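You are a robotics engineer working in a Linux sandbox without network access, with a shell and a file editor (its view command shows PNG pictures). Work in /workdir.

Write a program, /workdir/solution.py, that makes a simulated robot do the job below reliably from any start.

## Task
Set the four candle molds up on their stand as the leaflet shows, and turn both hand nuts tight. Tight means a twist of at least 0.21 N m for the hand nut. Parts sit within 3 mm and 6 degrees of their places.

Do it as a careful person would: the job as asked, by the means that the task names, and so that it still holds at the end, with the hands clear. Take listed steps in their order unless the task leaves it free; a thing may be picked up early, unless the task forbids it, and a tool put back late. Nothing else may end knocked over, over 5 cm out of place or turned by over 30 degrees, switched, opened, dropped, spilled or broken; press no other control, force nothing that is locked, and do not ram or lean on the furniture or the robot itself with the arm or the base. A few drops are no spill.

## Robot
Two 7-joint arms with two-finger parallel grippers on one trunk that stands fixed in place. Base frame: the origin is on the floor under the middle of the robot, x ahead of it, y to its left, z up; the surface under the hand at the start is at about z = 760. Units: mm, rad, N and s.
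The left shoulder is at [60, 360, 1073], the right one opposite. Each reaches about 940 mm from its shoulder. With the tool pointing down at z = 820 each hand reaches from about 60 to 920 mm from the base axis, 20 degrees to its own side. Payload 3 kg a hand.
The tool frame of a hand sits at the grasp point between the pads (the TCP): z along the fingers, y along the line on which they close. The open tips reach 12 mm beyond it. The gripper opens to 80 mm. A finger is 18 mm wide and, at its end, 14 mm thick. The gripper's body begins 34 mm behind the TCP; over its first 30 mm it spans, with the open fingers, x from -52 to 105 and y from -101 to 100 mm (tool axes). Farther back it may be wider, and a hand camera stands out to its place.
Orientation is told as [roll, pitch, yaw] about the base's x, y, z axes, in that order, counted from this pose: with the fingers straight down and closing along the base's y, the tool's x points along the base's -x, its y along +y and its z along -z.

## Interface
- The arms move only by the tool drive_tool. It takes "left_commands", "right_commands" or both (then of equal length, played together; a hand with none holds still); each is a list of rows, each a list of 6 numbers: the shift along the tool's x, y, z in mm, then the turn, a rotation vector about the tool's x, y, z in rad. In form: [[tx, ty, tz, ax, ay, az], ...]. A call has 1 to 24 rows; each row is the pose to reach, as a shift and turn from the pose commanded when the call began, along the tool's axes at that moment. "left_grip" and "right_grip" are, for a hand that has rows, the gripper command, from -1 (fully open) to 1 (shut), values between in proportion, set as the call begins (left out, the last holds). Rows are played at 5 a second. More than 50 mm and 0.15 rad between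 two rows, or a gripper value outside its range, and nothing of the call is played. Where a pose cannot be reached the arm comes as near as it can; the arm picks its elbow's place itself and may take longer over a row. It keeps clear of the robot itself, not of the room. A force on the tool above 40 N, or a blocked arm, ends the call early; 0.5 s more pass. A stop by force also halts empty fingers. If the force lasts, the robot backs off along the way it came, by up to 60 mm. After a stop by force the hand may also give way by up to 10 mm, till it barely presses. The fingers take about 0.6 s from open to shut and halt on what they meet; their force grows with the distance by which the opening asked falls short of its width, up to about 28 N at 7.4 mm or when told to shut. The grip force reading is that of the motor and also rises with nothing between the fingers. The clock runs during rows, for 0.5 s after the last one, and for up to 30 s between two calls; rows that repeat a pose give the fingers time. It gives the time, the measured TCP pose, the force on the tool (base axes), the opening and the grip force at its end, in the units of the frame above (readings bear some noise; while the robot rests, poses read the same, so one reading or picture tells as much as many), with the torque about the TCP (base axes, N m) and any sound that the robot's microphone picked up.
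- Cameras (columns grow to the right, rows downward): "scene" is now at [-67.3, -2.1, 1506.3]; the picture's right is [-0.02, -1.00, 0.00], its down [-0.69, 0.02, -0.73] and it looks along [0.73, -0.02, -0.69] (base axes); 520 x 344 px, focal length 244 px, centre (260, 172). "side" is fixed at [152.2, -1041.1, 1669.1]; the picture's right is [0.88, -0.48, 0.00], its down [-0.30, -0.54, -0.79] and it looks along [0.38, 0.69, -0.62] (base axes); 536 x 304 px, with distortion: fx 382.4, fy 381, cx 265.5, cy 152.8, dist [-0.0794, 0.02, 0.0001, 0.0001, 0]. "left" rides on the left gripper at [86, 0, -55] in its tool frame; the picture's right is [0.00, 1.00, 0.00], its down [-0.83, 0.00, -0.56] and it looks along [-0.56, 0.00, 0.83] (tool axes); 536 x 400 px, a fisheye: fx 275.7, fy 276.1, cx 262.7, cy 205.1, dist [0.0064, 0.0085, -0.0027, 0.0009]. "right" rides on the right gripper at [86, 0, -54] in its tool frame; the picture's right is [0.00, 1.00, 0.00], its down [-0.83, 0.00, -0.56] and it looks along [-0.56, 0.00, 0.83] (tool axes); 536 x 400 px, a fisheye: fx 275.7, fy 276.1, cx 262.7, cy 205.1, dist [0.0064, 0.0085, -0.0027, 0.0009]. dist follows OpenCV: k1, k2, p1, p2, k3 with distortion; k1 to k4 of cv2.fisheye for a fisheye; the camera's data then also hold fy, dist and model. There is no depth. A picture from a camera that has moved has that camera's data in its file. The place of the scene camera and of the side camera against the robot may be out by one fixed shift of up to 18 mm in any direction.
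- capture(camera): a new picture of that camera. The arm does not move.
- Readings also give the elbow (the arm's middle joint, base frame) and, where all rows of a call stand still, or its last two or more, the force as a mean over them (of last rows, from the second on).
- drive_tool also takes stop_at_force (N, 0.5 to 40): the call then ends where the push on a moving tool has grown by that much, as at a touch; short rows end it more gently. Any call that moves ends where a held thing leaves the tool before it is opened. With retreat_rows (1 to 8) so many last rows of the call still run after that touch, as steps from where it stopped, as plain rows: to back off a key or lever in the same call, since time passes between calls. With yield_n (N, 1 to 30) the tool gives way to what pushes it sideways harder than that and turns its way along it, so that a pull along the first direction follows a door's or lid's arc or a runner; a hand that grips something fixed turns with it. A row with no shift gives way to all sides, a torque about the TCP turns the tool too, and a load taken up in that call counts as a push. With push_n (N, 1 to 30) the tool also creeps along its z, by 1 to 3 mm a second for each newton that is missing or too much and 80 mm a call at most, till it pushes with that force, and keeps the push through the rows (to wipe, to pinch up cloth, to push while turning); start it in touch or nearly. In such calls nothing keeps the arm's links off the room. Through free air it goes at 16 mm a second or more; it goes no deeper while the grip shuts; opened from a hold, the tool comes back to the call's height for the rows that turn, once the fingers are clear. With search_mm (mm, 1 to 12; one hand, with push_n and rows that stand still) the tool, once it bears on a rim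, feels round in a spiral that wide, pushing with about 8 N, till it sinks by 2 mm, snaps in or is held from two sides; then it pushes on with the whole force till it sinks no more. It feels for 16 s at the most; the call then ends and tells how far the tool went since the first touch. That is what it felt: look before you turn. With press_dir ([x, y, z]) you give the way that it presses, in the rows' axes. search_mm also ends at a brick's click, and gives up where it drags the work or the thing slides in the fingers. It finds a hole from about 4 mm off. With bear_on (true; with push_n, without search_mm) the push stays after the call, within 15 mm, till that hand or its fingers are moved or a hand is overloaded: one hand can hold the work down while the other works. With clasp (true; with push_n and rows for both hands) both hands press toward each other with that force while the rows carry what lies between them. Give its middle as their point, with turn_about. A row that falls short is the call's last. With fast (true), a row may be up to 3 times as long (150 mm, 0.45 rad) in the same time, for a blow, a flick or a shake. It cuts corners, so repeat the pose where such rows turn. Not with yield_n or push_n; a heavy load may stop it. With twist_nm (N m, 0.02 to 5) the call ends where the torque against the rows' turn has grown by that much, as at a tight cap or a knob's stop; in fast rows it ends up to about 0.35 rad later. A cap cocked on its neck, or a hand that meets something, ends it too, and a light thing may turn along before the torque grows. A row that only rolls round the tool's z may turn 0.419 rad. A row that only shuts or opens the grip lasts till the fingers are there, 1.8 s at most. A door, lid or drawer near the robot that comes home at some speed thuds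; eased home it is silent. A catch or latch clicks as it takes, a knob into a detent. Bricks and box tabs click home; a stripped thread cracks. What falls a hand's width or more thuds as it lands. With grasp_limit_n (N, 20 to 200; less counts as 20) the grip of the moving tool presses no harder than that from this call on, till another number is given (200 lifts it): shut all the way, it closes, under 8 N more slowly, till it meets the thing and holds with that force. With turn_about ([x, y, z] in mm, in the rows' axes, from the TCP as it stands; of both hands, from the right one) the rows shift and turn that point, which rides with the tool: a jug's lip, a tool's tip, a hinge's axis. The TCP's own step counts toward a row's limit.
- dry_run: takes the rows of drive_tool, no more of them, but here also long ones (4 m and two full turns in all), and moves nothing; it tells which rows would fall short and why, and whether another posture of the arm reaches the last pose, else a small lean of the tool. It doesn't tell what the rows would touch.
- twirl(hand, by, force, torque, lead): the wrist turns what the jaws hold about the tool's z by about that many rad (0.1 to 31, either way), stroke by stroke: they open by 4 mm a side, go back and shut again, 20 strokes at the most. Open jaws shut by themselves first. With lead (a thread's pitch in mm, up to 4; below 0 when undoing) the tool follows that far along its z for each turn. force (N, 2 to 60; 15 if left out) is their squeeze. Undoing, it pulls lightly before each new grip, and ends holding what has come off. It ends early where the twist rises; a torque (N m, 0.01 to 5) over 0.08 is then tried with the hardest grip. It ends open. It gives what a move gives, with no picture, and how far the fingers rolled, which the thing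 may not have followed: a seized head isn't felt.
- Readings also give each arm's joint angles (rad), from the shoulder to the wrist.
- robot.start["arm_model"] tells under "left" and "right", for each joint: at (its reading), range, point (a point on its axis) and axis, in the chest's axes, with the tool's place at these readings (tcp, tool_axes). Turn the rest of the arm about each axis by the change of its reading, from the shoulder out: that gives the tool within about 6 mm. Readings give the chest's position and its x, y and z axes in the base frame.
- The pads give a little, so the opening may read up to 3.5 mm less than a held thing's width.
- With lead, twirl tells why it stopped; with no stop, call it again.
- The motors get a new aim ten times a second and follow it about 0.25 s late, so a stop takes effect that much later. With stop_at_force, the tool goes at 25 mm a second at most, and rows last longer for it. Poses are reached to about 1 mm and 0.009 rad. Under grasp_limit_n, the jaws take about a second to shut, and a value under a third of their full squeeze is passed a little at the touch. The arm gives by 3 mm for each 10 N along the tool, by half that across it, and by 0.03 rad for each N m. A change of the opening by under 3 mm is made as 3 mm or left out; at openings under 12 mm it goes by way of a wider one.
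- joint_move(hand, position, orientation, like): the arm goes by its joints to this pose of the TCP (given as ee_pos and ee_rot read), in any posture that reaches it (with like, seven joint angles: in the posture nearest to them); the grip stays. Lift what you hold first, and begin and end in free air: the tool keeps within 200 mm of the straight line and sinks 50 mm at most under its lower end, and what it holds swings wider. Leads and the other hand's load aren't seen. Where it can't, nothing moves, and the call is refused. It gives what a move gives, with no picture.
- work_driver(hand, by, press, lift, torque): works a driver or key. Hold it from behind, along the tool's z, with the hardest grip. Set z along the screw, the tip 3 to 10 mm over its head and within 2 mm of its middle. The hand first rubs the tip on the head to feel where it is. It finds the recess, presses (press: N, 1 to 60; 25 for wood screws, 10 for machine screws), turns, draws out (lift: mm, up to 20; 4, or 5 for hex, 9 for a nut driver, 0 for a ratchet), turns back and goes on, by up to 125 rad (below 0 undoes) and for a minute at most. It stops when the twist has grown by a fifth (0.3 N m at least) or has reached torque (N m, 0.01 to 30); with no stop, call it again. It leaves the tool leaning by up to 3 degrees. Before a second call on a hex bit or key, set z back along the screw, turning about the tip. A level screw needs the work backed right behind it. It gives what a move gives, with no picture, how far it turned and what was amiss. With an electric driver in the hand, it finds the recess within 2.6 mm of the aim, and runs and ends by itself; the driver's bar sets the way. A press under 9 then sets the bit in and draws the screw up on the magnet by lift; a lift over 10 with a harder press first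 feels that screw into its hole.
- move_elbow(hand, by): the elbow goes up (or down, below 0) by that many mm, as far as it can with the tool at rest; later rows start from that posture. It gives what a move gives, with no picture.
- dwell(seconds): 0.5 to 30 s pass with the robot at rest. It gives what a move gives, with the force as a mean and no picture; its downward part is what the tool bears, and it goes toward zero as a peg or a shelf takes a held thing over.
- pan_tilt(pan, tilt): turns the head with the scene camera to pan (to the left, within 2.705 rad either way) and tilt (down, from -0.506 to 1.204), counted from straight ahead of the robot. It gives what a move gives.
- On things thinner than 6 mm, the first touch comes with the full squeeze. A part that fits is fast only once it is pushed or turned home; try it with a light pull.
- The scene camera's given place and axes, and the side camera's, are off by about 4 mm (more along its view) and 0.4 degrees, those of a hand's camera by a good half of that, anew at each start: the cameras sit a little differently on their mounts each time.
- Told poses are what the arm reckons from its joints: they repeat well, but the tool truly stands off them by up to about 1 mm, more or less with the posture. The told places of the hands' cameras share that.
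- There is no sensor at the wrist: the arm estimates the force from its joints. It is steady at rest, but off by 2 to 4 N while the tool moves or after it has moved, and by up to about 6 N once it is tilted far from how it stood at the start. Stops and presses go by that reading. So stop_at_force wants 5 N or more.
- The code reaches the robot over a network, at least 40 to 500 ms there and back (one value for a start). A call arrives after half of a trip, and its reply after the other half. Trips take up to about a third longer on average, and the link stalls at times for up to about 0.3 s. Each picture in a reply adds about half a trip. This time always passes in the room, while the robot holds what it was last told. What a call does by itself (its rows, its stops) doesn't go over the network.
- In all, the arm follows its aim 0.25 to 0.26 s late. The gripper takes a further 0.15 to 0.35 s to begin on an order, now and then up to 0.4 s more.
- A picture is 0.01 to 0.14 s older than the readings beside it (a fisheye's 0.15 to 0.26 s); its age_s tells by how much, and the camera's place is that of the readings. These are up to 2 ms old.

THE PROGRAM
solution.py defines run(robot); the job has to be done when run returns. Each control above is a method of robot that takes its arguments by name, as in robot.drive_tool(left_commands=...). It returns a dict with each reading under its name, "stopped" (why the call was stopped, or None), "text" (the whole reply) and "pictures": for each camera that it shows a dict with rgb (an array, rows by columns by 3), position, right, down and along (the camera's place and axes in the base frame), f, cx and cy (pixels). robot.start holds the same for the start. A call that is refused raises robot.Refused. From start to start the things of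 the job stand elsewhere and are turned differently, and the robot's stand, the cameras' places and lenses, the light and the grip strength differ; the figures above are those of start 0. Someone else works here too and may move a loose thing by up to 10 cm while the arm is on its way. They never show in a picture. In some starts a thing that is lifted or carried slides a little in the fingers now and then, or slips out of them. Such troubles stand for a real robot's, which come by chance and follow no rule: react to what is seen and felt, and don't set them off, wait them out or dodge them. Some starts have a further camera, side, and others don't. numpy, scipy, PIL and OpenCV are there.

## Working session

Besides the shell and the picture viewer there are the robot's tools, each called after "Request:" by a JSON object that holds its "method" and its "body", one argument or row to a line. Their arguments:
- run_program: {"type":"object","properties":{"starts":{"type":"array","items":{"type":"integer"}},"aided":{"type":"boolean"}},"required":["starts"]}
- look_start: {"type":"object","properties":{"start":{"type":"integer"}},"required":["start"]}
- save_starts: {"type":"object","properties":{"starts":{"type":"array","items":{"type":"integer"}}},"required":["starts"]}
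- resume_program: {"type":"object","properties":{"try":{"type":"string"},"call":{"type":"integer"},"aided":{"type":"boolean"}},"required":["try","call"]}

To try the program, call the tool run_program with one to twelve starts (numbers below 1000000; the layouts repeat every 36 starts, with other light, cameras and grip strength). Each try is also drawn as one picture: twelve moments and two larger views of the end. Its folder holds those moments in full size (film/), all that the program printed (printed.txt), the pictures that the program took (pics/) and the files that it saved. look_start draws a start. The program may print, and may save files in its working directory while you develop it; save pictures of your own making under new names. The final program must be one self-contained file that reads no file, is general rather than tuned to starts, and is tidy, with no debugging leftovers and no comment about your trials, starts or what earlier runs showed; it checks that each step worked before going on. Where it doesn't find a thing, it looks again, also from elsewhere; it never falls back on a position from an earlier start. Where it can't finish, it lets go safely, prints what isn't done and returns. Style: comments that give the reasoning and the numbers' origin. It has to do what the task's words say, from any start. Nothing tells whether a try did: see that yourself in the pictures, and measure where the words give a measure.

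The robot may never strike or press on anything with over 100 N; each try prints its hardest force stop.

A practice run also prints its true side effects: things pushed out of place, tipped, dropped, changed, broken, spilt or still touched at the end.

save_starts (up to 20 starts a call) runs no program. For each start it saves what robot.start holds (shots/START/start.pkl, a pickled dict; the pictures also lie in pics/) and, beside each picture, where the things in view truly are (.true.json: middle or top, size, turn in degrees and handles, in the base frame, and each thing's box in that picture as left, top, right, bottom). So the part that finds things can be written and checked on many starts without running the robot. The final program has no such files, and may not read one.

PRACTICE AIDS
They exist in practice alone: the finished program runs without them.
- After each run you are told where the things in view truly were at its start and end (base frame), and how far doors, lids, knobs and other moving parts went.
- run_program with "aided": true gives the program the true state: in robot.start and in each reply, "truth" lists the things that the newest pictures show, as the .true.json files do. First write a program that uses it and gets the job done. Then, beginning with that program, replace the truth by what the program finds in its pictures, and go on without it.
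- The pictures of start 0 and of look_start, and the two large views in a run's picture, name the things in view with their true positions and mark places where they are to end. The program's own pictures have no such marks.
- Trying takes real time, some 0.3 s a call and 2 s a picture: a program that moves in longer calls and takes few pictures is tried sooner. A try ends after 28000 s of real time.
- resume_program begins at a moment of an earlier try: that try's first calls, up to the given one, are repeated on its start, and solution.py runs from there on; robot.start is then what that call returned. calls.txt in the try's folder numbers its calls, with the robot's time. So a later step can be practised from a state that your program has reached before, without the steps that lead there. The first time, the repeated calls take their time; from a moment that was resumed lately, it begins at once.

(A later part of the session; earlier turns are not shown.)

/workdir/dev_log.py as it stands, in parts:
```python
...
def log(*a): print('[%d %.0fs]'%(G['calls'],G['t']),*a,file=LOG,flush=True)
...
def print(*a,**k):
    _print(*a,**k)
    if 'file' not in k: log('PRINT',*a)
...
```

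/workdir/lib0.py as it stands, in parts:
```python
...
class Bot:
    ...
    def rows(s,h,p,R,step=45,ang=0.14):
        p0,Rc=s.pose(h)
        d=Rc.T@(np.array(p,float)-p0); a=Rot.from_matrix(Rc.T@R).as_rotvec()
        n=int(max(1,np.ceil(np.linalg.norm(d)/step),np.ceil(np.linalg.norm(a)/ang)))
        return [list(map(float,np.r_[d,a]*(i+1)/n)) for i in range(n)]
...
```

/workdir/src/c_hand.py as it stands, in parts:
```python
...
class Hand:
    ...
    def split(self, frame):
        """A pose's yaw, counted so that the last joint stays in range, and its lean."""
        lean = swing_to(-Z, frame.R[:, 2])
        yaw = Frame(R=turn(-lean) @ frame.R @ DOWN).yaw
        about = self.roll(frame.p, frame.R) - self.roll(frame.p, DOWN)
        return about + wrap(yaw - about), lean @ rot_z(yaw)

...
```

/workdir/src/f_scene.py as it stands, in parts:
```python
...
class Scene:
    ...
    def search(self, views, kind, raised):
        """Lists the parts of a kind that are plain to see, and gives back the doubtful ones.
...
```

View /workdir/runs/019_start107/film.png

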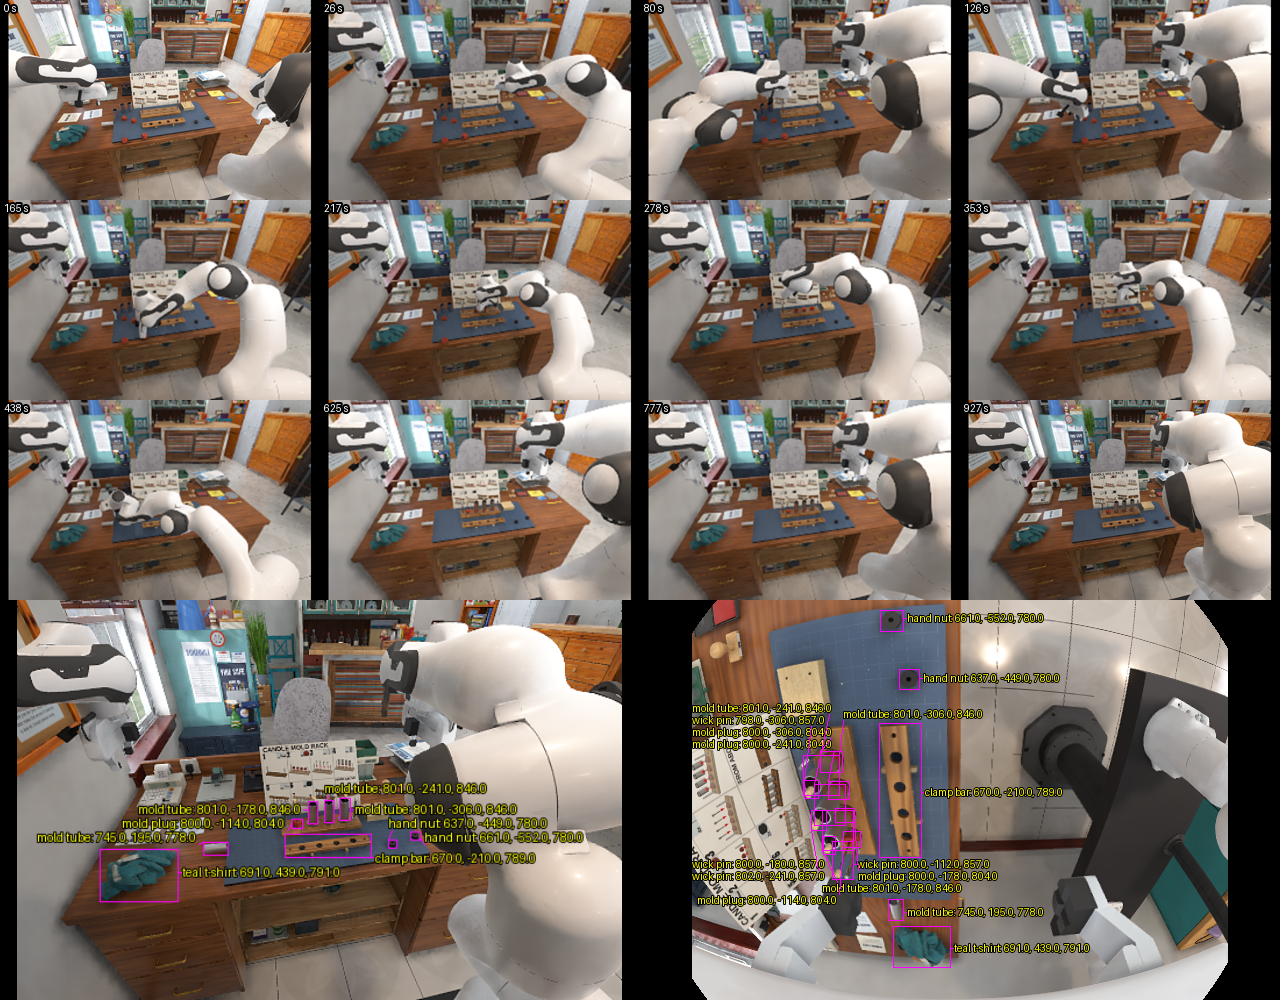

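```bash
cd /workdir && grep -v "   feel\|   load\|   stand\|   follow\|   placed" runs/019_start107/log.txt | cut -c1-400 | head -14; echo; for s in 76 77 78 80 90 91 92 93 97 98 100 107; do tail -1 runs/019_start$s/log.txt | cut -c1-50; done; echo; cut -c1-420 runs/019_start98/log.txt | grep -n -B9 -A3 "PRINT Look" | cut -c1-330 | tail -90
```

```text
[18 33s]  calib right [ 0.4  0.5 -1.9] [ 798.2 -210.7  774.4] 0.99/2701
[28 50s]  calib left [1.2 1.4 0.5] [ 799.  -209.7  774.3] 0.97/1368
[28 50s]    stuck? plug 96.0 0.66/225
[28 50s]    stuck? plug 32.0 0.60/285
[28 50s]    stuck? plug -32.0 0.68/222
[28 50s]    stuck? plug -96.0 0.60/210
[36 95s]  inspect tube [873.   27.9 813.4] 0 False 0.92/328
[45 119s]  inspect tube [744.6 195.5 780.5] 89 False 0.82/204
[54 143s]  inspect plug [565.   73.7 781. ] 40 False 0.90/327
[54 143s] SURVEY board [ 738.5 -210.5  761.9] block [ 833.  -453.3  775.1] pin(808,-479,839|2) pin(809,-423,839|2) pin(856,-478,839|2) pin(858,-423,839|1) tube(867,86,813|0) tube(810,136,814|0) bar(668,-210,791|0) plug(779,75,786|0) plug(737,6,786|0) plug(576,-57,786|0) nut(658,-552,782|0) nut(635,-449,782|0) tube(873,28,814|0) tube(744,195,780|90) plug(566,73,783|41) missing {}
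[54 143s] MOVE plug right [576.9 -57.1 786. ] -> 32.0 cost 2.0 yaw 80->60 lean -0
[72 184s] MOVE plug right [737.4   6.  786.9] -> -32.0 cost 0.9 yaw 160->50 lean -0
[89 219s] MOVE plug right [779.4  75.9 786.8] -> -96.0 cost 4.9 yaw -150->140 lean -22
[107 252s] MOVE plug right [566.2  73.4 783.6] -> 96.0 cost 4.9 yaw -1->-130 lean -38

[460 1264s] END cpu 135 elbow 359.1 [('bar', 0.0),
[435 1182s] END cpu 112 elbow 356.1 [('bar', 0.0),
[270 744s] END cpu 261 elbow 357.2 [('plug', -96.0
[481 1324s] END cpu 141 elbow 357.1 [('bar', 0.0),
[551 1549s] END cpu 142 elbow 365.0 [('bar', 0.0),
[495 1380s] END cpu 196 elbow 360.1 [('bar', 0.0),
[582 1633s] END cpu 204 elbow 367.4 [('bar', 0.0),
[205 447s] END cpu 105 elbow 356.9 [('plug', -96.0
[197 485s] END cpu 106 elbow 382.1 [('plug', -96.0
[427 880s] END cpu 164 elbow 368.0 [('pin', -96.0)
[284 764s] END cpu 280 elbow 358.9 [('plug', -96.0
[427 927s] END cpu 148 elbow 379.0 [('pin', -96.0)

35-[64 133s]    placed plug 32.0 True [-0.1  0.8  0.4] 0.95/76 err [-0.3  0.7  1.7] tilt 0.0/0
36-[64 133s] MOVE tube left [714.2 186.6 813.5] -> [695.4  45.4 853.7] cost 2.1 yaw -60->-70 lean -0
37-[68 153s]    follow tube [714.4 187.  773.6] 0.90/129 err [ 0.4 -0.   1.6] tilt 0.0/0
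38-[70 156s]    follow tube [714.5 186.9 773. ] 0.92/129 err [ 0.5 -0.1  1. ] tilt 0.0/0
39-[71 158s]    feel 10 False off [-0.  -0.2  0. ] gap 47.9 
40-[72 158s]    follow tube [714.4 186.9 773.2] 0.96/129 err [ 0.4 -0.1  1.2] tilt 0.0/0
41-[75 163s]   stop drive_tool stopped in row 4 (left hand): the held thing left the tool; the commanded pose is now the measured one []
42-[75 163s]   SOUND stopped in row 4 (left hand): the held thing left the tool; the commanded pose is now the measured one
43-[75 163s]   STUCK from [714.5 186.9 884.5] yaw -60 z [   0.    0. -100.] roll -0 slack 124 at [ 714.1  187.3 1005.9] yaw -60 z [  -0.    0. -100.] roll -0 slack 108 goals ['[ 714.5  186.9 1020.3] yaw -60 z [   0.    0. -100.] roll -0 slack 104', '[ 695.4   45.4 1020.3] yaw -70 z [   0.    0. -100.] roll 1 slack 73', '[695.4  
44:[75 163s] PRINT Looking again: the left arm did not get to its goal: stopped in row 4 (left hand): the held thing left the tool; the commanded pose is now the measured one
45-[103 211s]    placed plug 96.0 False [ 0.6 -0.7 -0.7] 0.39/193 
46-[103 211s]    stuck? plug 96.0 0.75/205
47-[103 211s]    placed plug -96.0 False [-0.8 -0.2 -0. ] 0.35/212 
--
70-[147 322s]    stand [ 799.9 -160.7  772.8] 0.03 1.00/91
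71-[148 325s]    feel 6 True off [ 1.  -0.2  3.8] gap 24.5 stopped in row 7 (left hand): the force on the tool changed 
72-[151 328s]    stand [ 800.1 -160.5  772.7] 0.06 0.91/125
73-[151 328s]    placed plug 96.0 True [ 0.6 -0.3  0.2] 1.00/84 err [-0.4  0.2 -0.1] tilt 0.0/1
74-[151 328s] MOVE plug right [801.8 -62.  798.2] -> [620.4  13.7 803.1] cost 90.3 yaw 46->90 lean 53
75-[155 342s]    follow plug [794.9 -66.  788.1] 0.88/17 err [ 1.1  2.  -7.1] tilt 38.4/1
76-[157 344s]    follow plug [795.1 -66.4 788.2] 0.71/17 err [ 1.3  1.5 -7. ] tilt 38.3/1
77-[158 347s]    feel 10 False off [ 0.   0.5 -0.5] gap 41.6 
78-[159 347s]   FAIL follow a plug is not where it was seen {'stand': '0.91/125', 'plug': '0.43/23', 'tube': '0.86/129', 'pin': '0.94/189', 'bar': '0.96/985', 'nut': '0.99/297', 'block': '0.95/282', 'board': '0.86/912'}
79:[159 347s] PRINT Looking again: a plug is not where it was seen
80-[186 393s]    placed plug -96.0 False [-0.4 -0.1 -0.2] 0.36/214 
81-[186 393s]    stuck? plug -96.0 0.59/201
82-[186 393s] SURVEY board [ 740.4 -159.6  760.2] block [ 835.2 -401.9  773.7] pin(811,-427,838|2) pin(812,-372,838|2) pin(857,-427,838|3) pin(861,-372,838|2) tube(710,45,813|0) tube(880,40,813|0) tube(714,187,813|0) tube(619,90,812|0) bar(670,-159,790|0) plug(610,181,784|0) nut(712,-468,781|0) nut(624,-368,781|0) missing {}
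--
185-[316 644s] MOVE tube right [714.9 187.5 813.3] -> -32.0 cost 4.1 yaw -140->120 lean -22
186-[319 652s]    follow tube [714.6 188.  773.5] 0.92/140 err [0.6 0.  1.5] tilt 0.0/0
187-[321 654s]    follow tube [714.7 188.1 773.9] 0.91/130 err [0.7 0.1 1.9] tilt 0.0/0
188-[322 657s]    feel 10 False off [-0.   0.2 -0.2] gap 48.3 
189-[323 657s]    follow tube [714.7 188.1 774.2] 0.86/128 err [0.7 0.1 2.2] tilt 0.0/0
190-[326 663s]   stop drive_tool stopped in row 11 (right hand): the held thing left the tool; the commanded pose is now the measured one []
191-[326 663s]   SOUND heard: thud
192-[326 663s]   SOUND stopped in row 11 (right hand): the held thing left the tool; the commanded pose is now the measured one
193-[326 663s]   STUCK from [713.7 187.3 885.2] yaw -140 z [ 29.  25. -92.] roll 135 slack 21 at [ 740.8   63.7 1020. ] yaw -173 z [ 38.   5. -92.] roll 103 slack 57 goals ['[ 713.7  187.3 1019.7] yaw -140 z [ 29.  25. -92.] roll 135 slack 14', '[ 799.  -189.9 1019.7] yaw 120 z [ 19. -33. -92.] roll 52 slack 49'] ['time: 662.8',
194:[326 663s] PRINT Looking again: the tube is not in the fingers (opening 0.0)
195-[354 710s]    placed tube 96.0 False [-0.4  0.1 -0.6] 0.27/339 
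196-[354 710s]    stuck? tube 96.0 0.37/346
197-[354 710s]    placed tube -32.0 False [-1.8 -0.2 -0.4] 0.26/354 
198-[354 710s]    stuck? tube -32.0 0.25/321
199-[362 738s]  inspect tube [674.9 101.9 791.4] 91 False 0.88/216
200-[362 738s] SURVEY board [ 740.4 -159.6  760.2] block [ 835.  -401.9  773.4] tube(879,40,813|0) bar(670,-159,790|0) nut(712,-468,781|0) nut(624,-368,781|0) tube(675,102,791|89) missing {}
201-[362 738s] MOVE tube right [675.1 102.1 791.8] -> -32.0 cost 23.1 yaw -6->-180 lean -68
202-[366 751s]    follow tube [715.4  97.9 790.5] 0.69/131 err [0.7 0.5 1.3] tilt 88.8/90
203-[368 754s]   FAIL follow a tube is not where it was seen {'stand': '0.97/298', 'plug': '1.00/11', 'tube': '0.48/127', 'pin': '0.47/189', 'bar': '0.97/980', 'nut': '1.00/297', 'block': '1.00/285', 'board': '0.86/912'}
204:[368 754s] PRINT Looking again: a tube is not where it was seen
205-[395 799s]    placed tube 96.0 False [-0.7 -0.6 -0.5] 0.29/351 
206-[395 799s]    stuck? tube 96.0 0.37/349
207-[395 799s]    placed tube -32.0 False [-1.5 -0.6 -0.2] 0.24/354 
--
210-[403 827s] SURVEY board [ 740.4 -159.6  760.2] block [ 835.  -401.9  773.4] tube(879,40,813|0) bar(670,-159,790|0) nut(712,-468,781|0) nut(624,-368,781|0) tube(675,102,791|89) missing {}
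211-[403 827s] MOVE tube right [675.1 102.1 791.9] -> -32.0 cost 23.1 yaw -6->-180 lean -68
212-[407 840s]    follow tube [715.1  98.  790.8] 0.79/131 err [0.4 0.6 1.8] tilt 88.6/90
213-[409 843s]    follow tube [714.4  98.3 791.5] 0.50/127 err [-0.3  0.6  2.8] tilt 88.1/90
214-[410 846s]    feel 10 False off [-0.5  0.3 -0. ] gap 47.9 
215-[411 846s]    follow tube [713.8  98.4 791.8] 0.58/141 err [-1.   0.7  3.2] tilt 87.9/90
216-[416 858s]    load [-71.8   0.3  33.2] 0.31/132 [ 801.4 -190.   940.3] err [-0.4  0.2  1.3] tilt 1.7/2
217-[416 858s]    stand [ 799.8 -159.7  773.4] -0.01 1.00/68
218-[416 858s]    placed plug -32.0 True [-0.4  0.1  0. ] 1.00/18 err [-0.6  0.4  1.4] tilt 0.0/0
219:[420 863s] PRINT Looking again: row 1 steps farther than a row can; nothing moved
220-[421 865s]   STUCK from [ 794.  -191.4  904.8] yaw -180 z [ 93.   0. -36.] roll -32 slack 163 at [ 794.9 -191.2 1088.7] yaw 180 z [ 93.  -0. -36.] roll -9 slack 184 goals ['[ 794.  -191.4 1017.8] yaw -180 z [ 93.   0. -36.] roll -23 slack 183', '[ 794.  -191.4 1017.8] yaw -180 z [ 93.   0. -36.] roll -23 slack 183'] ['time: 
221-[424 872s]    feel 5 True off [ 0.  -0.6  5.2] gap 35.0 stopped in row 7 (right hand): the force on the tool changed
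222-[427 880s] PRINT Not done: 2 tube(s) not in place, 1 bar(s) not in place, 2 nut(s) not in place, the nuts not tight
```

```bash
cd /workdir && sed -n 216,224p runs/019_start98/log.txt | cut -c1-1500; sed -n 410,428p runs/019_start98/calls.txt | cut -c1-250
```

```text
[416 858s]    load [-71.8   0.3  33.2] 0.31/132 [ 801.4 -190.   940.3] err [-0.4  0.2  1.3] tilt 1.7/2
[416 858s]    stand [ 799.8 -159.7  773.4] -0.01 1.00/68
[416 858s]    placed plug -32.0 True [-0.4  0.1  0. ] 1.00/18 err [-0.6  0.4  1.4] tilt 0.0/0
[420 863s] PRINT Looking again: row 1 steps farther than a row can; nothing moved
[421 865s]   STUCK from [ 794.  -191.4  904.8] yaw -180 z [ 93.   0. -36.] roll -32 slack 163 at [ 794.9 -191.2 1088.7] yaw 180 z [ 93.  -0. -36.] roll -9 slack 184 goals ['[ 794.  -191.4 1017.8] yaw -180 z [ 93.   0. -36.] roll -23 slack 183', '[ 794.  -191.4 1017.8] yaw -180 z [ 93.   0. -36.] roll -23 slack 183'] ['time: 865.1', 'right_ee_pos: [794.6, -191.9, 1088.3]', 'right_ee_rot: [-0.007, 1.201, 3.133]', 'right_contact_force: [4.1, -2.1, 1.0]', 'right_mean force: [3.95, -2.07, 1.16]', 'right_torque: [0.12, 0.21, 0.25]', 'right_finger_gap: 35.0', 'right_gripper_force: 41.2', 'right_joint angles: [-2.073, -0.712, 2.101, 1.957, -0.208, -0.412, -2.337]', 'right_elbow: [237.1, -186.0, 1285.1]', "right joints allow a turn about the tool's z of: [5.585, -2.269]"]
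[424 872s]    feel 5 True off [ 0.  -0.6  5.2] gap 35.0 stopped in row 7 (right hand): the force on the tool changed
[427 880s] PRINT Not done: 2 tube(s) not in place, 1 bar(s) not in place, 2 nut(s) not in place, the nuts not tight
[427 880s] END cpu 164 elbow 368.0 [('pin', -96.0), ('pin', -32.0), ('pin', 32.0), ('pin', 96.0), ('plug', -96.0), ('plug', -32.0), ('plug', 32.0), ('plug', 96.0), ('tube', -96.0), ('tube', 32.0)]
410 845.5 s drive_tool
411 845.6 s capture
412 847.6 s drive_tool
413 849.0 s drive_tool
414 854.5 s drive_tool
415 857.7 s drive_tool
416 857.8 s capture
417 859.8 s drive_tool
418 862.0 s drive_tool
419 862.8 s drive_tool
420 865.1 s drive_tool
421 866.5 s drive_tool
422 870.1 s drive_tool
423 872.1 s drive_tool
424 873.5 s drive_tool
425 874.9 s drive_tool
426 879.9 s drive_tool
```

```bash
cd /workdir && cut -c1-330 runs/019_start90/log.txt | grep -n -B14 -A5 "PRINT Look\|PRINT Try" | cut -c1-300 | tail -120
```

```text
85-[161 401s]    load [-15.2   0.3  23.7] 0.48/65 [800.6 -64.  806.3] err [ 0.4 -0.   0.8] tilt 0.5/0
86-[161 401s]    stand [ 799.5 -160.2  770.7] 0.12 0.95/182
87-[162 404s]    feel 6 True off [-0.1  0.2  7.1] gap 25.3 stopped in row 5 (left hand): the force on the tool changed 
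88-[163 405s]    feel 12 True off [-0.1  0.1 12. ] gap 25.3 stopped in row 3 (left hand): the force on the tool changed 
89-[164 407s]    feel 18 True off [ 0.  -0.2 12. ] gap 25.3 stopped in row 4 (left hand): the force on the tool changed 
90-[166 408s]    load [-13.6   0.3  23.1] 0.41/71 [801.  -65.3 807. ] err [ 1.6 -0.4  2.5] tilt 1.8/0
91-[166 408s]    stand [ 799.5 -160.4  770.7] 0.20 0.91/183
92-[167 411s]    feel 6 True off [ 0.3 -0.2 12.8] gap 25.3 stopped in row 4 (left hand): the force on the tool changed 
93-[169 412s]    load [-16.1   0.2  24.3] 0.21/82 [796.8 -63.1 804.9] err [ 1.1 -0.   0.4] tilt 1.2/2
94-[169 412s]    stand [ 799.4 -160.3  770.7] 0.20 0.92/208
95-[170 415s]    feel 6 True off [ 0.1 -0.1 11.4] gap 25.3 stopped in row 4 (left hand): the force on the tool changed 
96-[172 416s]    load [-15.9   0.3  24.1] 0.86/69 [796.3 -65.1 805.4] err [ 1.3 -0.1  0.9] tilt 0.1/2
97-[172 416s]    stand [ 799.5 -160.3  770.8] 0.20 0.94/211
98-[173 419s]    feel 6 True off [-0.2 -0.3 11.9] gap 25.3 stopped in row 5 (left hand): the force on the tool changed 
99:[174 420s] PRINT Trying again: the plug does not go into its place
100-[180 439s]    load [-17.6   0.3  24.5] 0.88/69 [797.7 -63.6 934.7] err [ 0.1 -0.5 -0.9] tilt 1.8/1
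101-[180 439s]    stand [ 799.7 -160.5  770.4] 0.12 0.97/259
102-[182 443s]    load [-14.8   0.3  23.5] 0.42/67 [800.5 -64.3 806.9] err [ 1.2 -0.3  1.4] tilt 1.6/0
103-[182 443s]    stand [ 799.5 -160.6  770.8] 0.20 0.92/179
104-[183 445s]    feel 6 True off [ 0.  -0.8  7.8] gap 25.3 stopped in row 5 (left hand): the force on the tool changed 
--
239-[342 769s]    placed plug -32.0 False [ 0.  0. -0.] 0.00/0 
240-[343 771s]    feel 6 True off [ 0.8  1.1 21.4] gap 35.2 stopped in row 3 (right hand): the force on the tool changed
241-[345 773s]    load [-40.8   0.1  70.6] 0.58/119 [ 799.  -194.   822.1] err [ 5.5 -1.1  2.1] tilt 0.8/8
242-[345 773s]    stand [ 798.9 -160.8  771. ] 0.23 0.98/188
243-[345 773s]    placed plug -32.0 True [0.6 0.3 0. ] 1.00/15 err [-0.5 -1.5 -1. ] tilt 0.0/0
244-[346 775s]    feel 6 True off [-0.4  0.9 20.6] gap 35.2 stopped in row 3 (right hand): the force on the tool changed
245-[348 776s]    load [-40.7   0.1  70.5] 0.51/126 [ 798.8 -190.3  822.2] err [ 5.  -0.4  2.2] tilt 0.3/8
246-[348 776s]    stand [ 798.7 -160.8  771. ] 0.28 0.99/182
247-[348 776s]    placed plug -32.0 True [ 0.4  0.  -0. ] 0.93/15 err [-0.7 -1.8 -1.1] tilt 0.0/0
248-[349 779s]    feel 6 True off [ 0.7  0.5 20.6] gap 35.2 stopped in row 4 (right hand): the force on the tool changed
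249-[351 780s]    load [-38.7   0.   70.6] 0.56/125 [ 798.3 -193.2  823. ] err [ 6.6 -0.3  3. ] tilt 1.1/7
250-[351 780s]    stand [ 798.6 -160.9  770.9] 0.29 0.98/178
251-[351 780s]    placed plug -32.0 True [0.7 0.3 0. ] 1.00/18 err [-0.5 -1.6 -1. ] tilt 0.0/0
252-[352 782s]    feel 6 True off [-0.8  0.9 21.8] gap 35.2 stopped in row 4 (right hand): the force on the tool changed
253:[353 784s] PRINT Trying again: the tube does not go into its place
254-[359 803s]    load [-38.7   0.   70.6] 0.46/123 [ 799.6 -193.1  937.1] err [ 6.4 -0.1  3.1] tilt 0.3/8
255-[359 803s]    stand [ 798.7 -160.5  771.1] 0.33 0.95/252
256-[359 803s]    placed plug -32.0 True [0.3 0.3 0. ] 1.00/30 err [-0.8 -1.2 -0.8] tilt 0.0/0
257-[361 807s]    feel 8 True off [ 0.4  0.2 97.7] gap 35.2 stopped in row 3 (right hand): the force on the tool changed
258:[361 807s] PRINT Looking again: the tube met something on its way over the pin
259-[364 816s]    feel 5 True off [-0.9 -0.2 11.4] gap 35.2 stopped in row 6 (right hand): the force on the tool changed
260-[392 872s]    placed tube 96.0 False [-0.8 -0.3 -0.3] 0.25/314 
261-[392 872s]    stuck? tube 96.0 0.31/312
262-[392 872s]    placed tube -32.0 False [-0.8  0.1 -0.1] 0.30/348 
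263-[392 872s]    stuck? tube -32.0 0.32/316
```

```bash
cd /workdir && sed -n 56,125p runs/019_start90/log.txt | cut -c1-200; echo ......; sed -n 214,242p runs/019_start90/log.txt | cut -c1-200
```

```text
[116 302s] MOVE tube left [824.5 194.6 811.1] -> [619.6 149.5 851.7] cost 1.1 yaw -140->-70 lean -7
[119 317s]    follow tube [824.5 194.7 771.4] 0.84/129 err [-0.5 -0.3 -0.6] tilt 0.0/0
[121 320s]    follow tube [824.8 194.5 771.5] 0.84/129 err [-0.2 -0.5 -0.5] tilt 0.0/0
[122 324s]    feel 10 False off [-0.1  0.3 -0.6] gap 47.8 
[123 324s]    follow tube [824.7 194.5 771.4] 0.90/129 err [-0.3 -0.5 -0.6] tilt 0.0/0
[127 337s]    feel 5 True off [-0.3  0.5  5.7] gap 35.7 stopped in row 6 (left hand): the force on the tool changed 
[130 340s] MOVE plug left [859.6  98.6 783.2] -> 96.0 cost 27.4 yaw 110->-170 lean -38
[134 352s]    follow plug [859.4  98.4 770.5] 1.00/94 err [-0.6 -0.6 -1. ] tilt 0.0/0
[136 355s]    follow plug [859.4  98.5 770.6] 1.00/94 err [-0.6 -0.5 -0.9] tilt 0.0/0
[137 359s]    feel 10 False off [ 0.4  0.1 -0.4] gap 43.7 
[138 359s]    follow plug [859.4  98.6 770.9] 1.00/94 err [-0.6 -0.4 -0.6] tilt 0.0/0
[143 374s]    load [-17.1   0.3  25.3] 0.67/69 [799.  -66.1 935.8] err [-0.1 -0.2 -0.7] tilt 0.3/0
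[143 374s]    stand [ 800.3 -160.1  771.1] -0.09 0.99/270
[145 378s]    load [-13.9   0.3  24. ] 0.34/74 [801.5 -63.1 808.4] err [ 1.1 -0.2  1.9] tilt 2.0/0
[145 378s]    stand [ 799.8 -160.3  770.9] -0.05 0.92/182
[146 380s]    feel 6 True off [ 0.4 -0.3  7.8] gap 25.3 stopped in row 6 (left hand): the force on the tool changed 
[147 382s]    feel 12 True off [-0.3 -0.3 11.5] gap 25.3 stopped in row 4 (left hand): the force on the tool changed 
[148 384s]    feel 18 True off [ 0.  -0.1 12. ] gap 25.3 stopped in row 4 (left hand): the force on the tool changed 
[150 385s]    load [-11.5   0.3  23. ] 0.28/72 [802.4 -65.  809.6] err [1.9 0.  4.1] tilt 2.3/0
[150 385s]    stand [ 799.8 -160.2  770.8] 0.00 0.91/187
[151 388s]    feel 6 True off [ 0.1  0.2 13.2] gap 25.3 stopped in row 5 (left hand): the force on the tool changed 
[153 389s]    load [-11.8   0.3  23. ] 0.19/73 [798.8 -64.  809.6] err [ 1.7 -0.   4.1] tilt 0.3/0
[153 389s]    stand [ 799.3 -160.2  770.8] 0.12 0.93/213
[154 392s]    feel 6 True off [ 0.6 -0.3 14.1] gap 25.3 stopped in row 6 (left hand): the force on the tool changed 
[156 394s]    load [-15.3   0.3  23.7] 0.21/89 [795.8 -65.2 806.8] err [ 0.9 -0.   1.3] tilt 4.8/7
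[156 394s]    stand [ 799.6 -160.3  770.6] 0.12 0.94/219
[157 396s]    feel 6 True off [-0.9  0.   7.6] gap 25.3 stopped in row 5 (left hand): the force on the tool changed 
[158 398s]    feel 12 True off [-0.4 -0.2 11.6] gap 25.3 stopped in row 4 (left hand): the force on the tool changed 
[159 399s]    feel 18 True off [-0.1  0.  12. ] gap 25.3 stopped in row 4 (left hand): the force on the tool changed 
[161 401s]    load [-15.2   0.3  23.7] 0.48/65 [800.6 -64.  806.3] err [ 0.4 -0.   0.8] tilt 0.5/0
[161 401s]    stand [ 799.5 -160.2  770.7] 0.12 0.95/182
[162 404s]    feel 6 True off [-0.1  0.2  7.1] gap 25.3 stopped in row 5 (left hand): the force on the tool changed 
[163 405s]    feel 12 True off [-0.1  0.1 12. ] gap 25.3 stopped in row 3 (left hand): the force on the tool changed 
[164 407s]    feel 18 True off [ 0.  -0.2 12. ] gap 25.3 stopped in row 4 (left hand): the force on the tool changed 
[166 408s]    load [-13.6   0.3  23.1] 0.41/71 [801.  -65.3 807. ] err [ 1.6 -0.4  2.5] tilt 1.8/0
[166 408s]    stand [ 799.5 -160.4  770.7] 0.20 0.91/183
[167 411s]    feel 6 True off [ 0.3 -0.2 12.8] gap 25.3 stopped in row 4 (left hand): the force on the tool changed 
[169 412s]    load [-16.1   0.2  24.3] 0.21/82 [796.8 -63.1 804.9] err [ 1.1 -0.   0.4] tilt 1.2/2
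[169 412s]    stand [ 799.4 -160.3  770.7] 0.20 0.92/208
[170 415s]    feel 6 True off [ 0.1 -0.1 11.4] gap 25.3 stopped in row 4 (left hand): the force on the tool changed 
[172 416s]    load [-15.9   0.3  24.1] 0.86/69 [796.3 -65.1 805.4] err [ 1.3 -0.1  0.9] tilt 0.1/2
[172 416s]    stand [ 799.5 -160.3  770.8] 0.20 0.94/211
[173 419s]    feel 6 True off [-0.2 -0.3 11.9] gap 25.3 stopped in row 5 (left hand): the force on the tool changed 
[174 420s] PRINT Trying again: the plug does not go into its place
[180 439s]    load [-17.6   0.3  24.5] 0.88/69 [797.7 -63.6 934.7] err [ 0.1 -0.5 -0.9] tilt 1.8/1
[180 439s]    stand [ 799.7 -160.5  770.4] 0.12 0.97/259
[182 443s]    load [-14.8   0.3  23.5] 0.42/67 [800.5 -64.3 806.9] err [ 1.2 -0.3  1.4] tilt 1.6/0
[182 443s]    stand [ 799.5 -160.6  770.8] 0.20 0.92/179
[183 445s]    feel 6 True off [ 0.  -0.8  7.8] gap 25.3 stopped in row 5 (left hand): the force on the tool changed 
[184 447s]    feel 12 True off [-0.3  0.1 11.8] gap 25.3 stopped in row 3 (left hand): the force on the tool changed 
[185 449s]    feel 18 True off [ 0.   0.1 11.9] gap 25.3 stopped in row 4 (left hand): the force on the tool changed 
[187 450s]    load [-13.    0.4  22.9] 0.43/75 [800.9 -65.2 807.5] err [ 1.4 -0.3  3. ] tilt 2.2/0
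[187 450s]    stand [ 799.4 -160.4  770.9] 0.24 0.92/185
[188 453s]    feel 6 True off [0.4 0.5 9.1] gap 25.3 stopped in row 6 (left hand): the force on the tool changed 
[189 455s]    feel 12 True off [-0.3 -0.4 11.6] gap 25.3 stopped in row 4 (left hand): the force on the tool changed 
[190 456s]    feel 18 True off [-0.1 -0.1 12. ] gap 25.3 stopped in row 4 (left hand): the force on the tool changed 
[192 458s]    load [-13.1   0.3  23. ] 0.34/71 [800.  -64.1 806.6] err [ 1.9 -0.1  3.1] tilt 0.5/0
[192 458s]    stand [ 799.2 -160.5  770.8] 0.32 0.91/184
[193 460s]    feel 6 True off [-0.1 -0.1 14.4] gap 25.3 stopped in row 4 (left hand): the force on the tool changed 
[195 462s]    load [-18.5   0.3  25.4] 0.20/74 [793.8 -65.1 801.2] err [-0.6 -0.  -2.3] tilt 2.5/1
[195 462s]    stand [ 799.1 -160.3  770.7] 0.31 0.93/208
[196 464s]    feel 6 True off [-0.4 -1.2  7.9] gap 25.3 stopped in row 5 (left hand): the force on the tool changed 
[197 466s]    feel 12 True off [ 0.   0.5 11.3] gap 25.3 stopped in row 4 (left hand): the force on the tool changed 
[198 468s]    feel 18 True off [-0.8 -0.8 10.8] gap 25.3 stopped in row 4 (left hand): the force on the tool changed 
[201 471s]    stand [ 799.5 -160.3  770.7] 0.26 0.88/243
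[201 471s]    placed plug 96.0 True [ 1.2 -0.5  0.3] 1.00/78 err [ 0.2  0.2 -1. ] tilt 0.0/0
[201 471s] MOVE pin right [ 811.1 -373.3  836.2] -> -32.0 cost 2.7 yaw 40->60 lean 0
[205 487s]    follow pin [ 809.5 -375.7  775.3] 0.95/80 err [-0.1 -0.1 -0.9] tilt 4.7/5
[207 490s]    follow pin [ 809.3 -375.7  775.3] 0.81/80 err [ 0.   0.1 -0.9] tilt 5.0/5
[208 494s]    feel 10 False off [-0.2 -0.1 -0.1] gap 24.5 
......
[320 732s]    follow tube [740.5 193.6 771.7] 0.90/143 err [-0.5 -0.4 -0.3] tilt 0.0/0
[321 736s]    feel 10 False off [ 0.2 -0.2 -0. ] gap 47.4 
[322 736s]    follow tube [740.4 193.5 771.7] 0.91/141 err [-0.6 -0.5 -0.3] tilt 0.0/0
[326 744s]    load [-47.7  -0.2  65.3] 0.56/131 [ 798.8 -191.1  937.7] err [-0.2 -0.1 -0.3] tilt 0.1/0
[326 744s]    stand [ 799.2 -160.7  771.6] 0.21 0.98/236
[326 744s]    placed plug -32.0 True [0.2 0.2 0. ] 1.00/20 err [ 0.5 -1.5 -0.4] tilt 0.0/0
[329 754s]    feel 8 False off [ 0.6 -0.1  0.1] gap 35.2 
[330 754s]    load [-45.7   0.1  68. ] 0.61/128 [ 803.2 -192.8  823.3] err [ 2.5 -0.8  2.2] tilt 2.3/1
[330 754s]    stand [ 799.1 -160.9  771.4] 0.31 1.00/152
[330 754s]    placed plug -32.0 False [-0.  0. -0.] 0.00/0 
[331 756s]    feel 6 True off [-0.4  0.1 19. ] gap 35.2 stopped in row 4 (right hand): the force on the tool changed
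[333 758s]    load [-41.6   0.   69.8] 0.60/127 [ 803.4 -192.9  823.8] err [ 5.3 -0.7  2.7] tilt 3.1/4
[333 758s]    stand [ 798.8 -160.9  771.3] 0.26 0.98/155
[333 758s]    placed plug -32.0 False [ 0.  0. -0.] 0.00/0 
[334 760s]    feel 6 True off [ 0.6 -0.4 20.3] gap 35.2 stopped in row 3 (right hand): the force on the tool changed
[336 762s]    load [-41.7   0.1  69.8] 0.55/127 [ 799.1 -192.6  823. ] err [ 5.1 -0.8  2. ] tilt 0.3/6
[336 762s]    stand [ 798.9 -160.9  771.2] 0.28 0.99/190
[336 762s]    placed plug -32.0 True [0.6 0.1 0. ] 1.00/16 err [-0.3 -1.7 -0.8] tilt 0.0/0
[337 764s]    feel 6 True off [ 1.  -0.1 20.6] gap 35.2 stopped in row 3 (right hand): the force on the tool changed
[339 765s]    load [-41.7   0.1  69.9] 0.52/127 [ 797.  -193.   823.2] err [ 4.4 -0.9  2.2] tilt 0.5/7
[339 765s]    stand [ 798.5 -160.9  771.1] 0.25 0.98/173
[339 765s]    placed plug -32.0 True [0.7 0.2 0. ] 1.00/19 err [-0.6 -1.6 -0.8] tilt 0.0/0
[340 767s]    feel 6 True off [ 0.4  0.8 20.4] gap 35.2 stopped in row 3 (right hand): the force on the tool changed
[342 769s]    load [-38.9  -0.   70.8] 0.58/125 [ 804.4 -193.2  823.7] err [ 6.  -1.   2.7] tilt 2.0/6
[342 769s]    stand [ 798.8 -161.   771.1] 0.28 0.98/183
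[342 769s]    placed plug -32.0 False [ 0.  0. -0.] 0.00/0 
[343 771s]    feel 6 True off [ 0.8  1.1 21.4] gap 35.2 stopped in row 3 (right hand): the force on the tool changed
[345 773s]    load [-40.8   0.1  70.6] 0.58/119 [ 799.  -194.   822.1] err [ 5.5 -1.1  2.1] tilt 0.8/8
[345 773s]    stand [ 798.9 -160.8  771. ] 0.23 0.98/188
```

```bash
cd /workdir && cat t18.py; cat > t28.py <<'E'
import re,glob,numpy as np,collections
for d in sorted(glob.glob('runs/016*')+glob.glob('runs/019*')):
    kind=None;rows=[]
    for l in open(d+'/log.txt'):
        m=re.search(r'MOVE (\w+) (\w+)',l)
        if m: kind=m[1]; hand=m[2]; lean=re.search(r'lean (-?\d+)',l); lean=lean[1] if lean else ''; first=True; rows.append([kind,hand,lean,[]])
        m=re.search(r'\[(\d+) \d+s\]\s+load \[(.*?)\] (\S+) \[.*?\] err \[(.*?)\] tilt (\S+)',l)
        if m: rows[-1][3].append((m[1],np.array(m[2].split(),float),np.array(m[4].split(),float),m[5]))
    for k,h,lean,L in rows:
        if L and (len(L)>2 or max(np.hypot(*e[2][:2]) for e in L)>1.5 or np.linalg.norm(L[0][1]-L[-1][1])>1.5) and k!='pin':
            print(d[5:],k,h,lean,len(L),' | '.join('%s %s %s %s'%(c,p[[0,2]],e,t) for c,p,e,t in L[:3]))
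E
python3 t28.py
```

```text
from rv import *
import re
_fit=fit; L=[]
def fit2(*a,**k): f=_fit(*a,**k); L.append(f); return f
g['fit']=fit2
class J:
    check_grip=lambda s:None
for name in sys.argv[2:]:
    r=Run(name); t=open(r.d+'/log.txt').read()
    for m in re.split(r'\n(?=\[\d+ \d+s\] MOVE)',t)[1:]:
        h=re.match(r'\[(\d+) .*MOVE (%s).*lean (-?\d+)'%sys.argv[1],m)
        if not h: continue
        kind=h[2]; lean=LEANS[np.argmin(abs(LEANS-float(h[3])))] if kind!='nut' else float(h[3]); j=J(); j.load=Part(kind,grasp(kind,90 if kind=='bar' else 0,lean).inv()); out=''
        for n,l in enumerate(re.finditer(r'\[(\d+) \d+s\]    load \[(.*?)\] \S+ \[(.*?)\] err \[(.*?)\] tilt (\S+)/(\d+)',m)):
            if n>2: break
            v=r.views(int(l[1]))[0]; est,err=np.array(l[3].split(),float),np.array(l[4].split(),float)
            L.clear(); Job.see_load(j,v); f=v.tool@j.load.frame; b=max(L,key=lambda f:f.merit)
            # the old estimate's middle, taking it as upright
            old=est+Z*HEIGHT[kind]/2; e=f.out(Z*HEIGHT[kind]/2)-(old-err)
            out+=' | %s>%s t%.0f/%s s%.2f#%d'%(err,e,f.tilt,l[6],b.score,L.index(b))
        if out: print(name[4:],kind,lean,re.sub(' +',' ',out))
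016_start38 plug left -38 2 109 [-17.7  26.4] [ 0.5 -0.2 -0.9] 0.2/0 | 111 [-15.3  25.3] [ 1.3 -0.3  1.2] 1.0/0
016_start38 tube right -22 2 220 [-29.4  75.7] [ 1.2 -1.6  0.1] 0.2/1 | 224 [-29.4  75.8] [ 1.  -1.2  0.2] 0.2/1
016_start38 tube right -38 2 243 [-47.2  65.2] [ 0.5 -1.3  0.2] 0.2/1 | 247 [-47.2  65.2] [-0.1 -1.6  0.2] 0.2/1
016_start38 tube right -15 2 281 [-20.3  78.6] [-0.4 -1.5 -0.1] 0.1/0 | 285 [-20.2  78.5] [-0.3 -2.  -0.1] 0.1/0
016_start38 nut right -6 2 340 [-1. 19.] [-0.2 -2.1 -0.6] 0.3/0 | 342 [-1.1 19.1] [-0.1 -2.6 -1. ] 0.3/0
016_start39 plug right -22 2 94 [-10.5  29.5] [ 0.1 -1.5  1.6] 0.3/1 | 96 [-10.3  29.6] [ 0.4 -1.4  2. ] 0.2/0
016_start39 tube right -30 2 204 [-39.  71.] [ 0.3 -1.4  1. ] 0.1/1 | 208 [-39.  71.] [-0.2 -1.6  0.7] 0.2/1
016_start39 nut right -6 2 359 [-1.5 18.9] [-0.7 -1.9 -0.5] 0.3/0 | 361 [-1.6 19. ] [-1.3 -1.8  0.2] 0.3/0
016_start46 plug right -7 2 96 [-3.8 30.1] [ 1.  -0.9  0.9] 1.4/0 | 98 [-3.9 30.1] [ 1.3 -1.3  1.2] 0.3/1
016_start46 nut right -0 4 295 [-0.5 18. ] [0.5 0.8 0.7] 0.1/0 | 297 [-0.7 18.1] [1.5 0.3 0.7] 0.2/0 | 300 [-0.8 18.2] [ 1.1 -0.1  0.6] 0.2/0
016_start48 tube left -53 2 216 [-60.6  51.4] [-1.5 -0.8  3.2] 0.3/0 | 220 [-60.6  51.2] [-1.8 -0.2  3.2] 0.2/0
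016_start48 bar right -0 2 313 [-0.3 11.5] [-0.2  0.8  2.5] 0.1/0 | 315 [-0.3 11.5] [-0.2  1.6  2.5] 0.2/0
016_start48 nut right -0 2 331 [ 0.4 18. ] [0.4 0.8 2.9] 0.1/0 | 333 [ 0.3 18. ] [0.4 1.5 1.9] 0.1/0
016_start69 plug right -0 2 40 [ 0.1 27.9] [-1.5  1.8  1.5] 0.2/0 | 42 [-0.2 28. ] [-1.2  1.2  1.1] 0.3/1
016_start69 plug right -0 2 57 [-0.5 28.1] [-0.7  2.2  0.9] 0.2/1 | 59 [-0.7 28.2] [-1.4  1.9  1.2] 0.2/1
016_start69 plug right -38 2 75 [-17.7  25.8] [-1.6  2.1  0.7] 0.1/0 | 77 [-17.9  25.8] [-1.5  1.6  0.7] 0.1/0
016_start69 tube right -30 2 249 [-38.8  70.6] [-1.7  1.9  1.3] 0.1/0 | 253 [-38.7  70.5] [-1.8  1.7  1.5] 0.1/0
016_start69 tube right -0 2 269 [ 0.9 81.6] [-1.   1.8  1. ] 0.2/0 | 273 [ 0.9 81.6] [-0.4  1.4  1.9] 0.3/0
016_start69 tube right 7 2 305 [ 9.3 81.2] [-1.   1.7  1.2] 0.5/1 | 309 [ 9.4 81.2] [-1.3  1.6  0.7] 0.2/0
016_start69 nut right -0 3 344 [-0.3 18.5] [0.1 2.9 1. ] 0.4/1 | 346 [-0.3 18.5] [-0.8  2.9  0.4] 0.2/0 | 349 [-0.3 18.5] [-0.6  2.9  0.2] 0.2/0
016_start71 plug right -37 2 112 [-17.9  26.1] [-0.1 -0.7  1.2] 0.3/0 | 114 [-15.4  25. ] [0.4 0.8 3.8] 1.6/0
019_start107 plug right -0 2 66 [ 0.2 27.8] [-2.1 -0.1  3.8] 0.4/1 | 68 [ 0.1 27.9] [-1.1 -0.7  2.9] 0.3/0
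019_start107 plug right -22 2 101 [-9.3 29. ] [-2.3 -1.3  3.2] 0.3/0 | 103 [-9.4 29. ] [-2.1 -1.5  2.8] 0.4/0
019_start107 plug right -38 2 120 [-17.   25.8] [-1.2 -1.9  2.5] 0.2/0 | 122 [-17.   25.7] [-0.9 -2.2  2.5] 0.3/1
019_start107 tube right -45 2 209 [-54.8  58.5] [-2.8 -1.5  8. ] 0.1/0 | 213 [-56.8  60.8] [-1.6 -2.1  4.1] 0.0/0
019_start107 tube left -60 2 235 [-68.   41.5] [-2.1  0.1  1.6] 0.1/0 | 239 [-68.   41.4] [-1.3 -0.2  2.5] 0.2/0
019_start107 tube right -22 2 275 [-30.   75.7] [-0.2 -1.5  3.5] 0.3/1 | 279 [-29.9  75.7] [-0.4 -1.6  3.3] 0.3/1
019_start76 plug right -0 2 91 [-0.9 28.7] [ 1.2 -1.  -0.4] 0.3/0 | 93 [-0.9 28.8] [ 1.4 -0.3 -0.2] 0.4/1
019_start76 tube right -22 2 247 [-29.8  75.7] [ 0.9 -0.7  1.2] 0.4/1 | 251 [-29.8  75.7] [ 1.2 -1.4  1.6] 0.1/0
019_start76 tube right -38 2 267 [-47.9  65.4] [ 0.1 -1.   0.4] 0.3/1 | 271 [-47.8  65.4] [ 0.6 -1.5  0.8] 0.1/0
019_start76 tube right -22 2 306 [-30.5  75.7] [ 0.4 -1.8 -0.1] 0.2/0 | 310 [-30.5  75.7] [ 0.8 -1.3  0.2] 0.3/0
019_start76 nut right -0 2 383 [-0.3 18. ] [ 0.8 -0.7 -0.5] 0.3/0 | 385 [-0.4 18. ] [1.6 0.1 0. ] 0.2/0
019_start76 nut right -6 2 401 [-1.3 18.6] [-0.3 -2.  -0.7] 0.3/0 | 403 [-1.4 18.7] [-0.6 -1.8 -0.2] 0.2/0
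019_start77 plug right 7 2 118 [ 3.9 30.3] [-1.3 -1.3  1.8] 0.1/0 | 120 [ 3.9 30.3] [-0.5 -1.5  1.8] 0.1/0
019_start77 tube right -45 2 208 [-56.4  58.6] [-1.1 -0.7  2.2] 0.4/0 | 212 [-56.4  58.5] [-1.5 -0.7  2.2] 0.2/0
019_start78 plug right -0 2 50 [ 0.2 27.9] [-0.9  1.5  1.6] 0.3/0 | 52 [ 0.2 27.9] [-1.4  1.2  1. ] 0.3/0
019_start78 plug right -0 2 113 [-0.1 27.8] [-1.   1.2  0.9] 0.2/0 | 115 [-0.2 27.9] [-0.5  1.2  1. ] 0.2/0
019_start78 plug right -30 2 131 [-14.3  27.7] [-1.6  1.4  0.6] 0.4/1 | 133 [-14.4  27.7] [-1.1  0.8  1. ] 0.2/1
019_start80 plug right -0 2 40 [-0.2 28.6] [-1.3 -0.5  2.1] 0.2/0 | 42 [-0.1 28.5] [-1.8  0.1  1.3] 0.0/0
019_start80 plug right -15 2 59 [-7.  29.8] [-1.9  0.6  1.3] 0.2/0 | 61 [-7.1 29.8] [-1.9 -0.   1.5] 0.2/0
019_start80 plug right -53 2 77 [-24.5  21.1] [-2.1 -1.2  0.5] 2.3/3 | 79 [-24.6  21.2] [-1.4 -1.   0.6] 0.1/1
019_start80 plug right -0 2 210 [ 0.7 28.5] [-0.9  0.3  2.3] 0.4/1 | 212 [ 0.6 28.5] [-1.7  0.1  2.1] 0.2/1
019_start80 tube right -22 2 301 [-29.7  75.3] [-1.4  0.5  2.4] 0.2/1 | 305 [-29.8  75.3] [-1.8  0.1  2.7] 0.2/1
019_start80 tube right -30 2 344 [-39.9  70.9] [-1.8  0.1  2.8] 0.2/0 | 348 [-39.8  70.9] [-1.4  0.   2.3] 0.3/0
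019_start80 tube right 30 3 366 [39.2 71.6] [-0.9 -0.   1.1] 0.2/1 | 370 [37.5 76.1] [-1.3  1.9 -2.2] 2.6/1 | 376 [37.5 76.1] [-0.9 -0.5 -2.1] 1.0/2
019_start80 bar right -0 2 392 [-1.  11.7] [-1.2  0.8  2. ] 0.1/0 | 394 [-1.  11.7] [-1.8  1.1  1.7] 0.1/0
019_start80 nut right -6 2 429 [-1.6 18.8] [-1.5 -0.5  0.8] 0.4/0 | 431 [-1.7 18.9] [-1.7 -0.5  0.8] 0.2/0
019_start90 plug right -38 2 95 [-17.5  26.5] [-1.  -0.6 -1.5] 0.2/0 | 97 [-22.1  29.6] [-1.9  0.5 -6.5] 1.0/0
019_start90 plug left -38 14 143 [-17.1  25.3] [-0.1 -0.2 -0.7] 0.3/0 | 145 [-13.9  24. ] [ 1.1 -0.2  1.9] 2.0/0 | 150 [-11.5  23. ] [1.9 0.  4.1] 2.3/0
019_start90 tube right -38 10 326 [-47.7  65.3] [-0.2 -0.1 -0.3] 0.1/0 | 330 [-45.7  68. ] [ 2.5 -0.8  2.2] 2.3/1 | 333 [-41.6  69.8] [ 5.3 -0.7  2.7] 3.1/4
019_start90 bar right -0 2 465 [-0.3 15.9] [-0.6  1.4 -1.4] 0.3/0 | 467 [-0.3 15.9] [-0.6  1.4 -1. ] 0.3/0
019_start90 nut right -6 2 502 [-2.4 19.3] [-1.2 -1.2 -0.5] 0.1/0 | 504 [-2.6 19.4] [-1.3 -0.5 -1.2] 0.1/0
019_start91 plug left -37 2 148 [-18.4  27. ] [ 0.1 -0.  -1.1] 1.3/1 | 150 [-16.4  26.3] [1.  0.1 1. ] 1.6/1
019_start91 nut right -6 2 442 [-2.1 18.8] [-0.1 -1.6 -0.1] 0.3/1 | 444 [-2.2 18.8] [-0.4 -1.8  0.3] 0.3/2
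019_start92 plug right -15 2 40 [-6.7 29.2] [-1.8  1.2  2.4] 0.1/0 | 42 [-7.  29.1] [-2.1  1.   1.9] 0.1/0
019_start92 plug right 0 2 188 [-0.4 28.3] [-1.4  0.6  2.3] 0.2/1 | 190 [-0.6 28.3] [-1.5  0.5  2.3] 0.3/1
019_start92 plug right -30 2 259 [-13.9  27.1] [-1.8  1.4  1.6] 0.2/0 | 261 [-14.1  27. ] [-1.7  2.   1.3] 0.1/0
019_start92 tube right -22 2 346 [-28.9  74.9] [-1.3  1.2  2.5] 0.1/0 | 350 [-28.9  74.9] [-1.1  1.4  3.1] 0.1/0
019_start92 tube right -22 2 368 [-29.2  75.2] [-2.1  0.8  2.7] 0.2/1 | 372 [-29.2  75.2] [-1.7  0.7  3. ] 0.2/1
019_start92 tube right 7 2 467 [10.2 80.6] [-1.2  1.3  2.5] 0.5/0 | 471 [10.3 80.5] [-1.5  0.8  2.6] 0.3/0
019_start92 bar right -0 2 488 [-0.4 11.4] [-1.4  1.3  1.8] 0.5/0 | 490 [-0.5 11.4] [-1.4  1.1  2.7] 0.2/0
019_start97 plug left -22 2 39 [-11.1  28.7] [-1.7 -0.8  0.6] 0.2/1 | 41 [-11.1  28.7] [-1.3 -1.   1.1] 0.3/0
019_start97 plug right -38 2 57 [-16.2  25.6] [-1.3 -0.1  1.9] 0.2/0 | 59 [-16.4  25.6] [-1.7  0.3  1.3] 0.2/0
019_start97 plug right -15 2 106 [-6.2 29.1] [-1.3 -0.3  2.2] 0.2/0 | 108 [-6.3 29.1] [-1.5 -0.2  1.6] 0.2/0
019_start98 plug right -0 2 40 [ 0.1 27.7] [-0.2  1.2  1.6] 0.2/0 | 42 [-0.  27.8] [0.1 1.6 1.2] 0.3/1
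```

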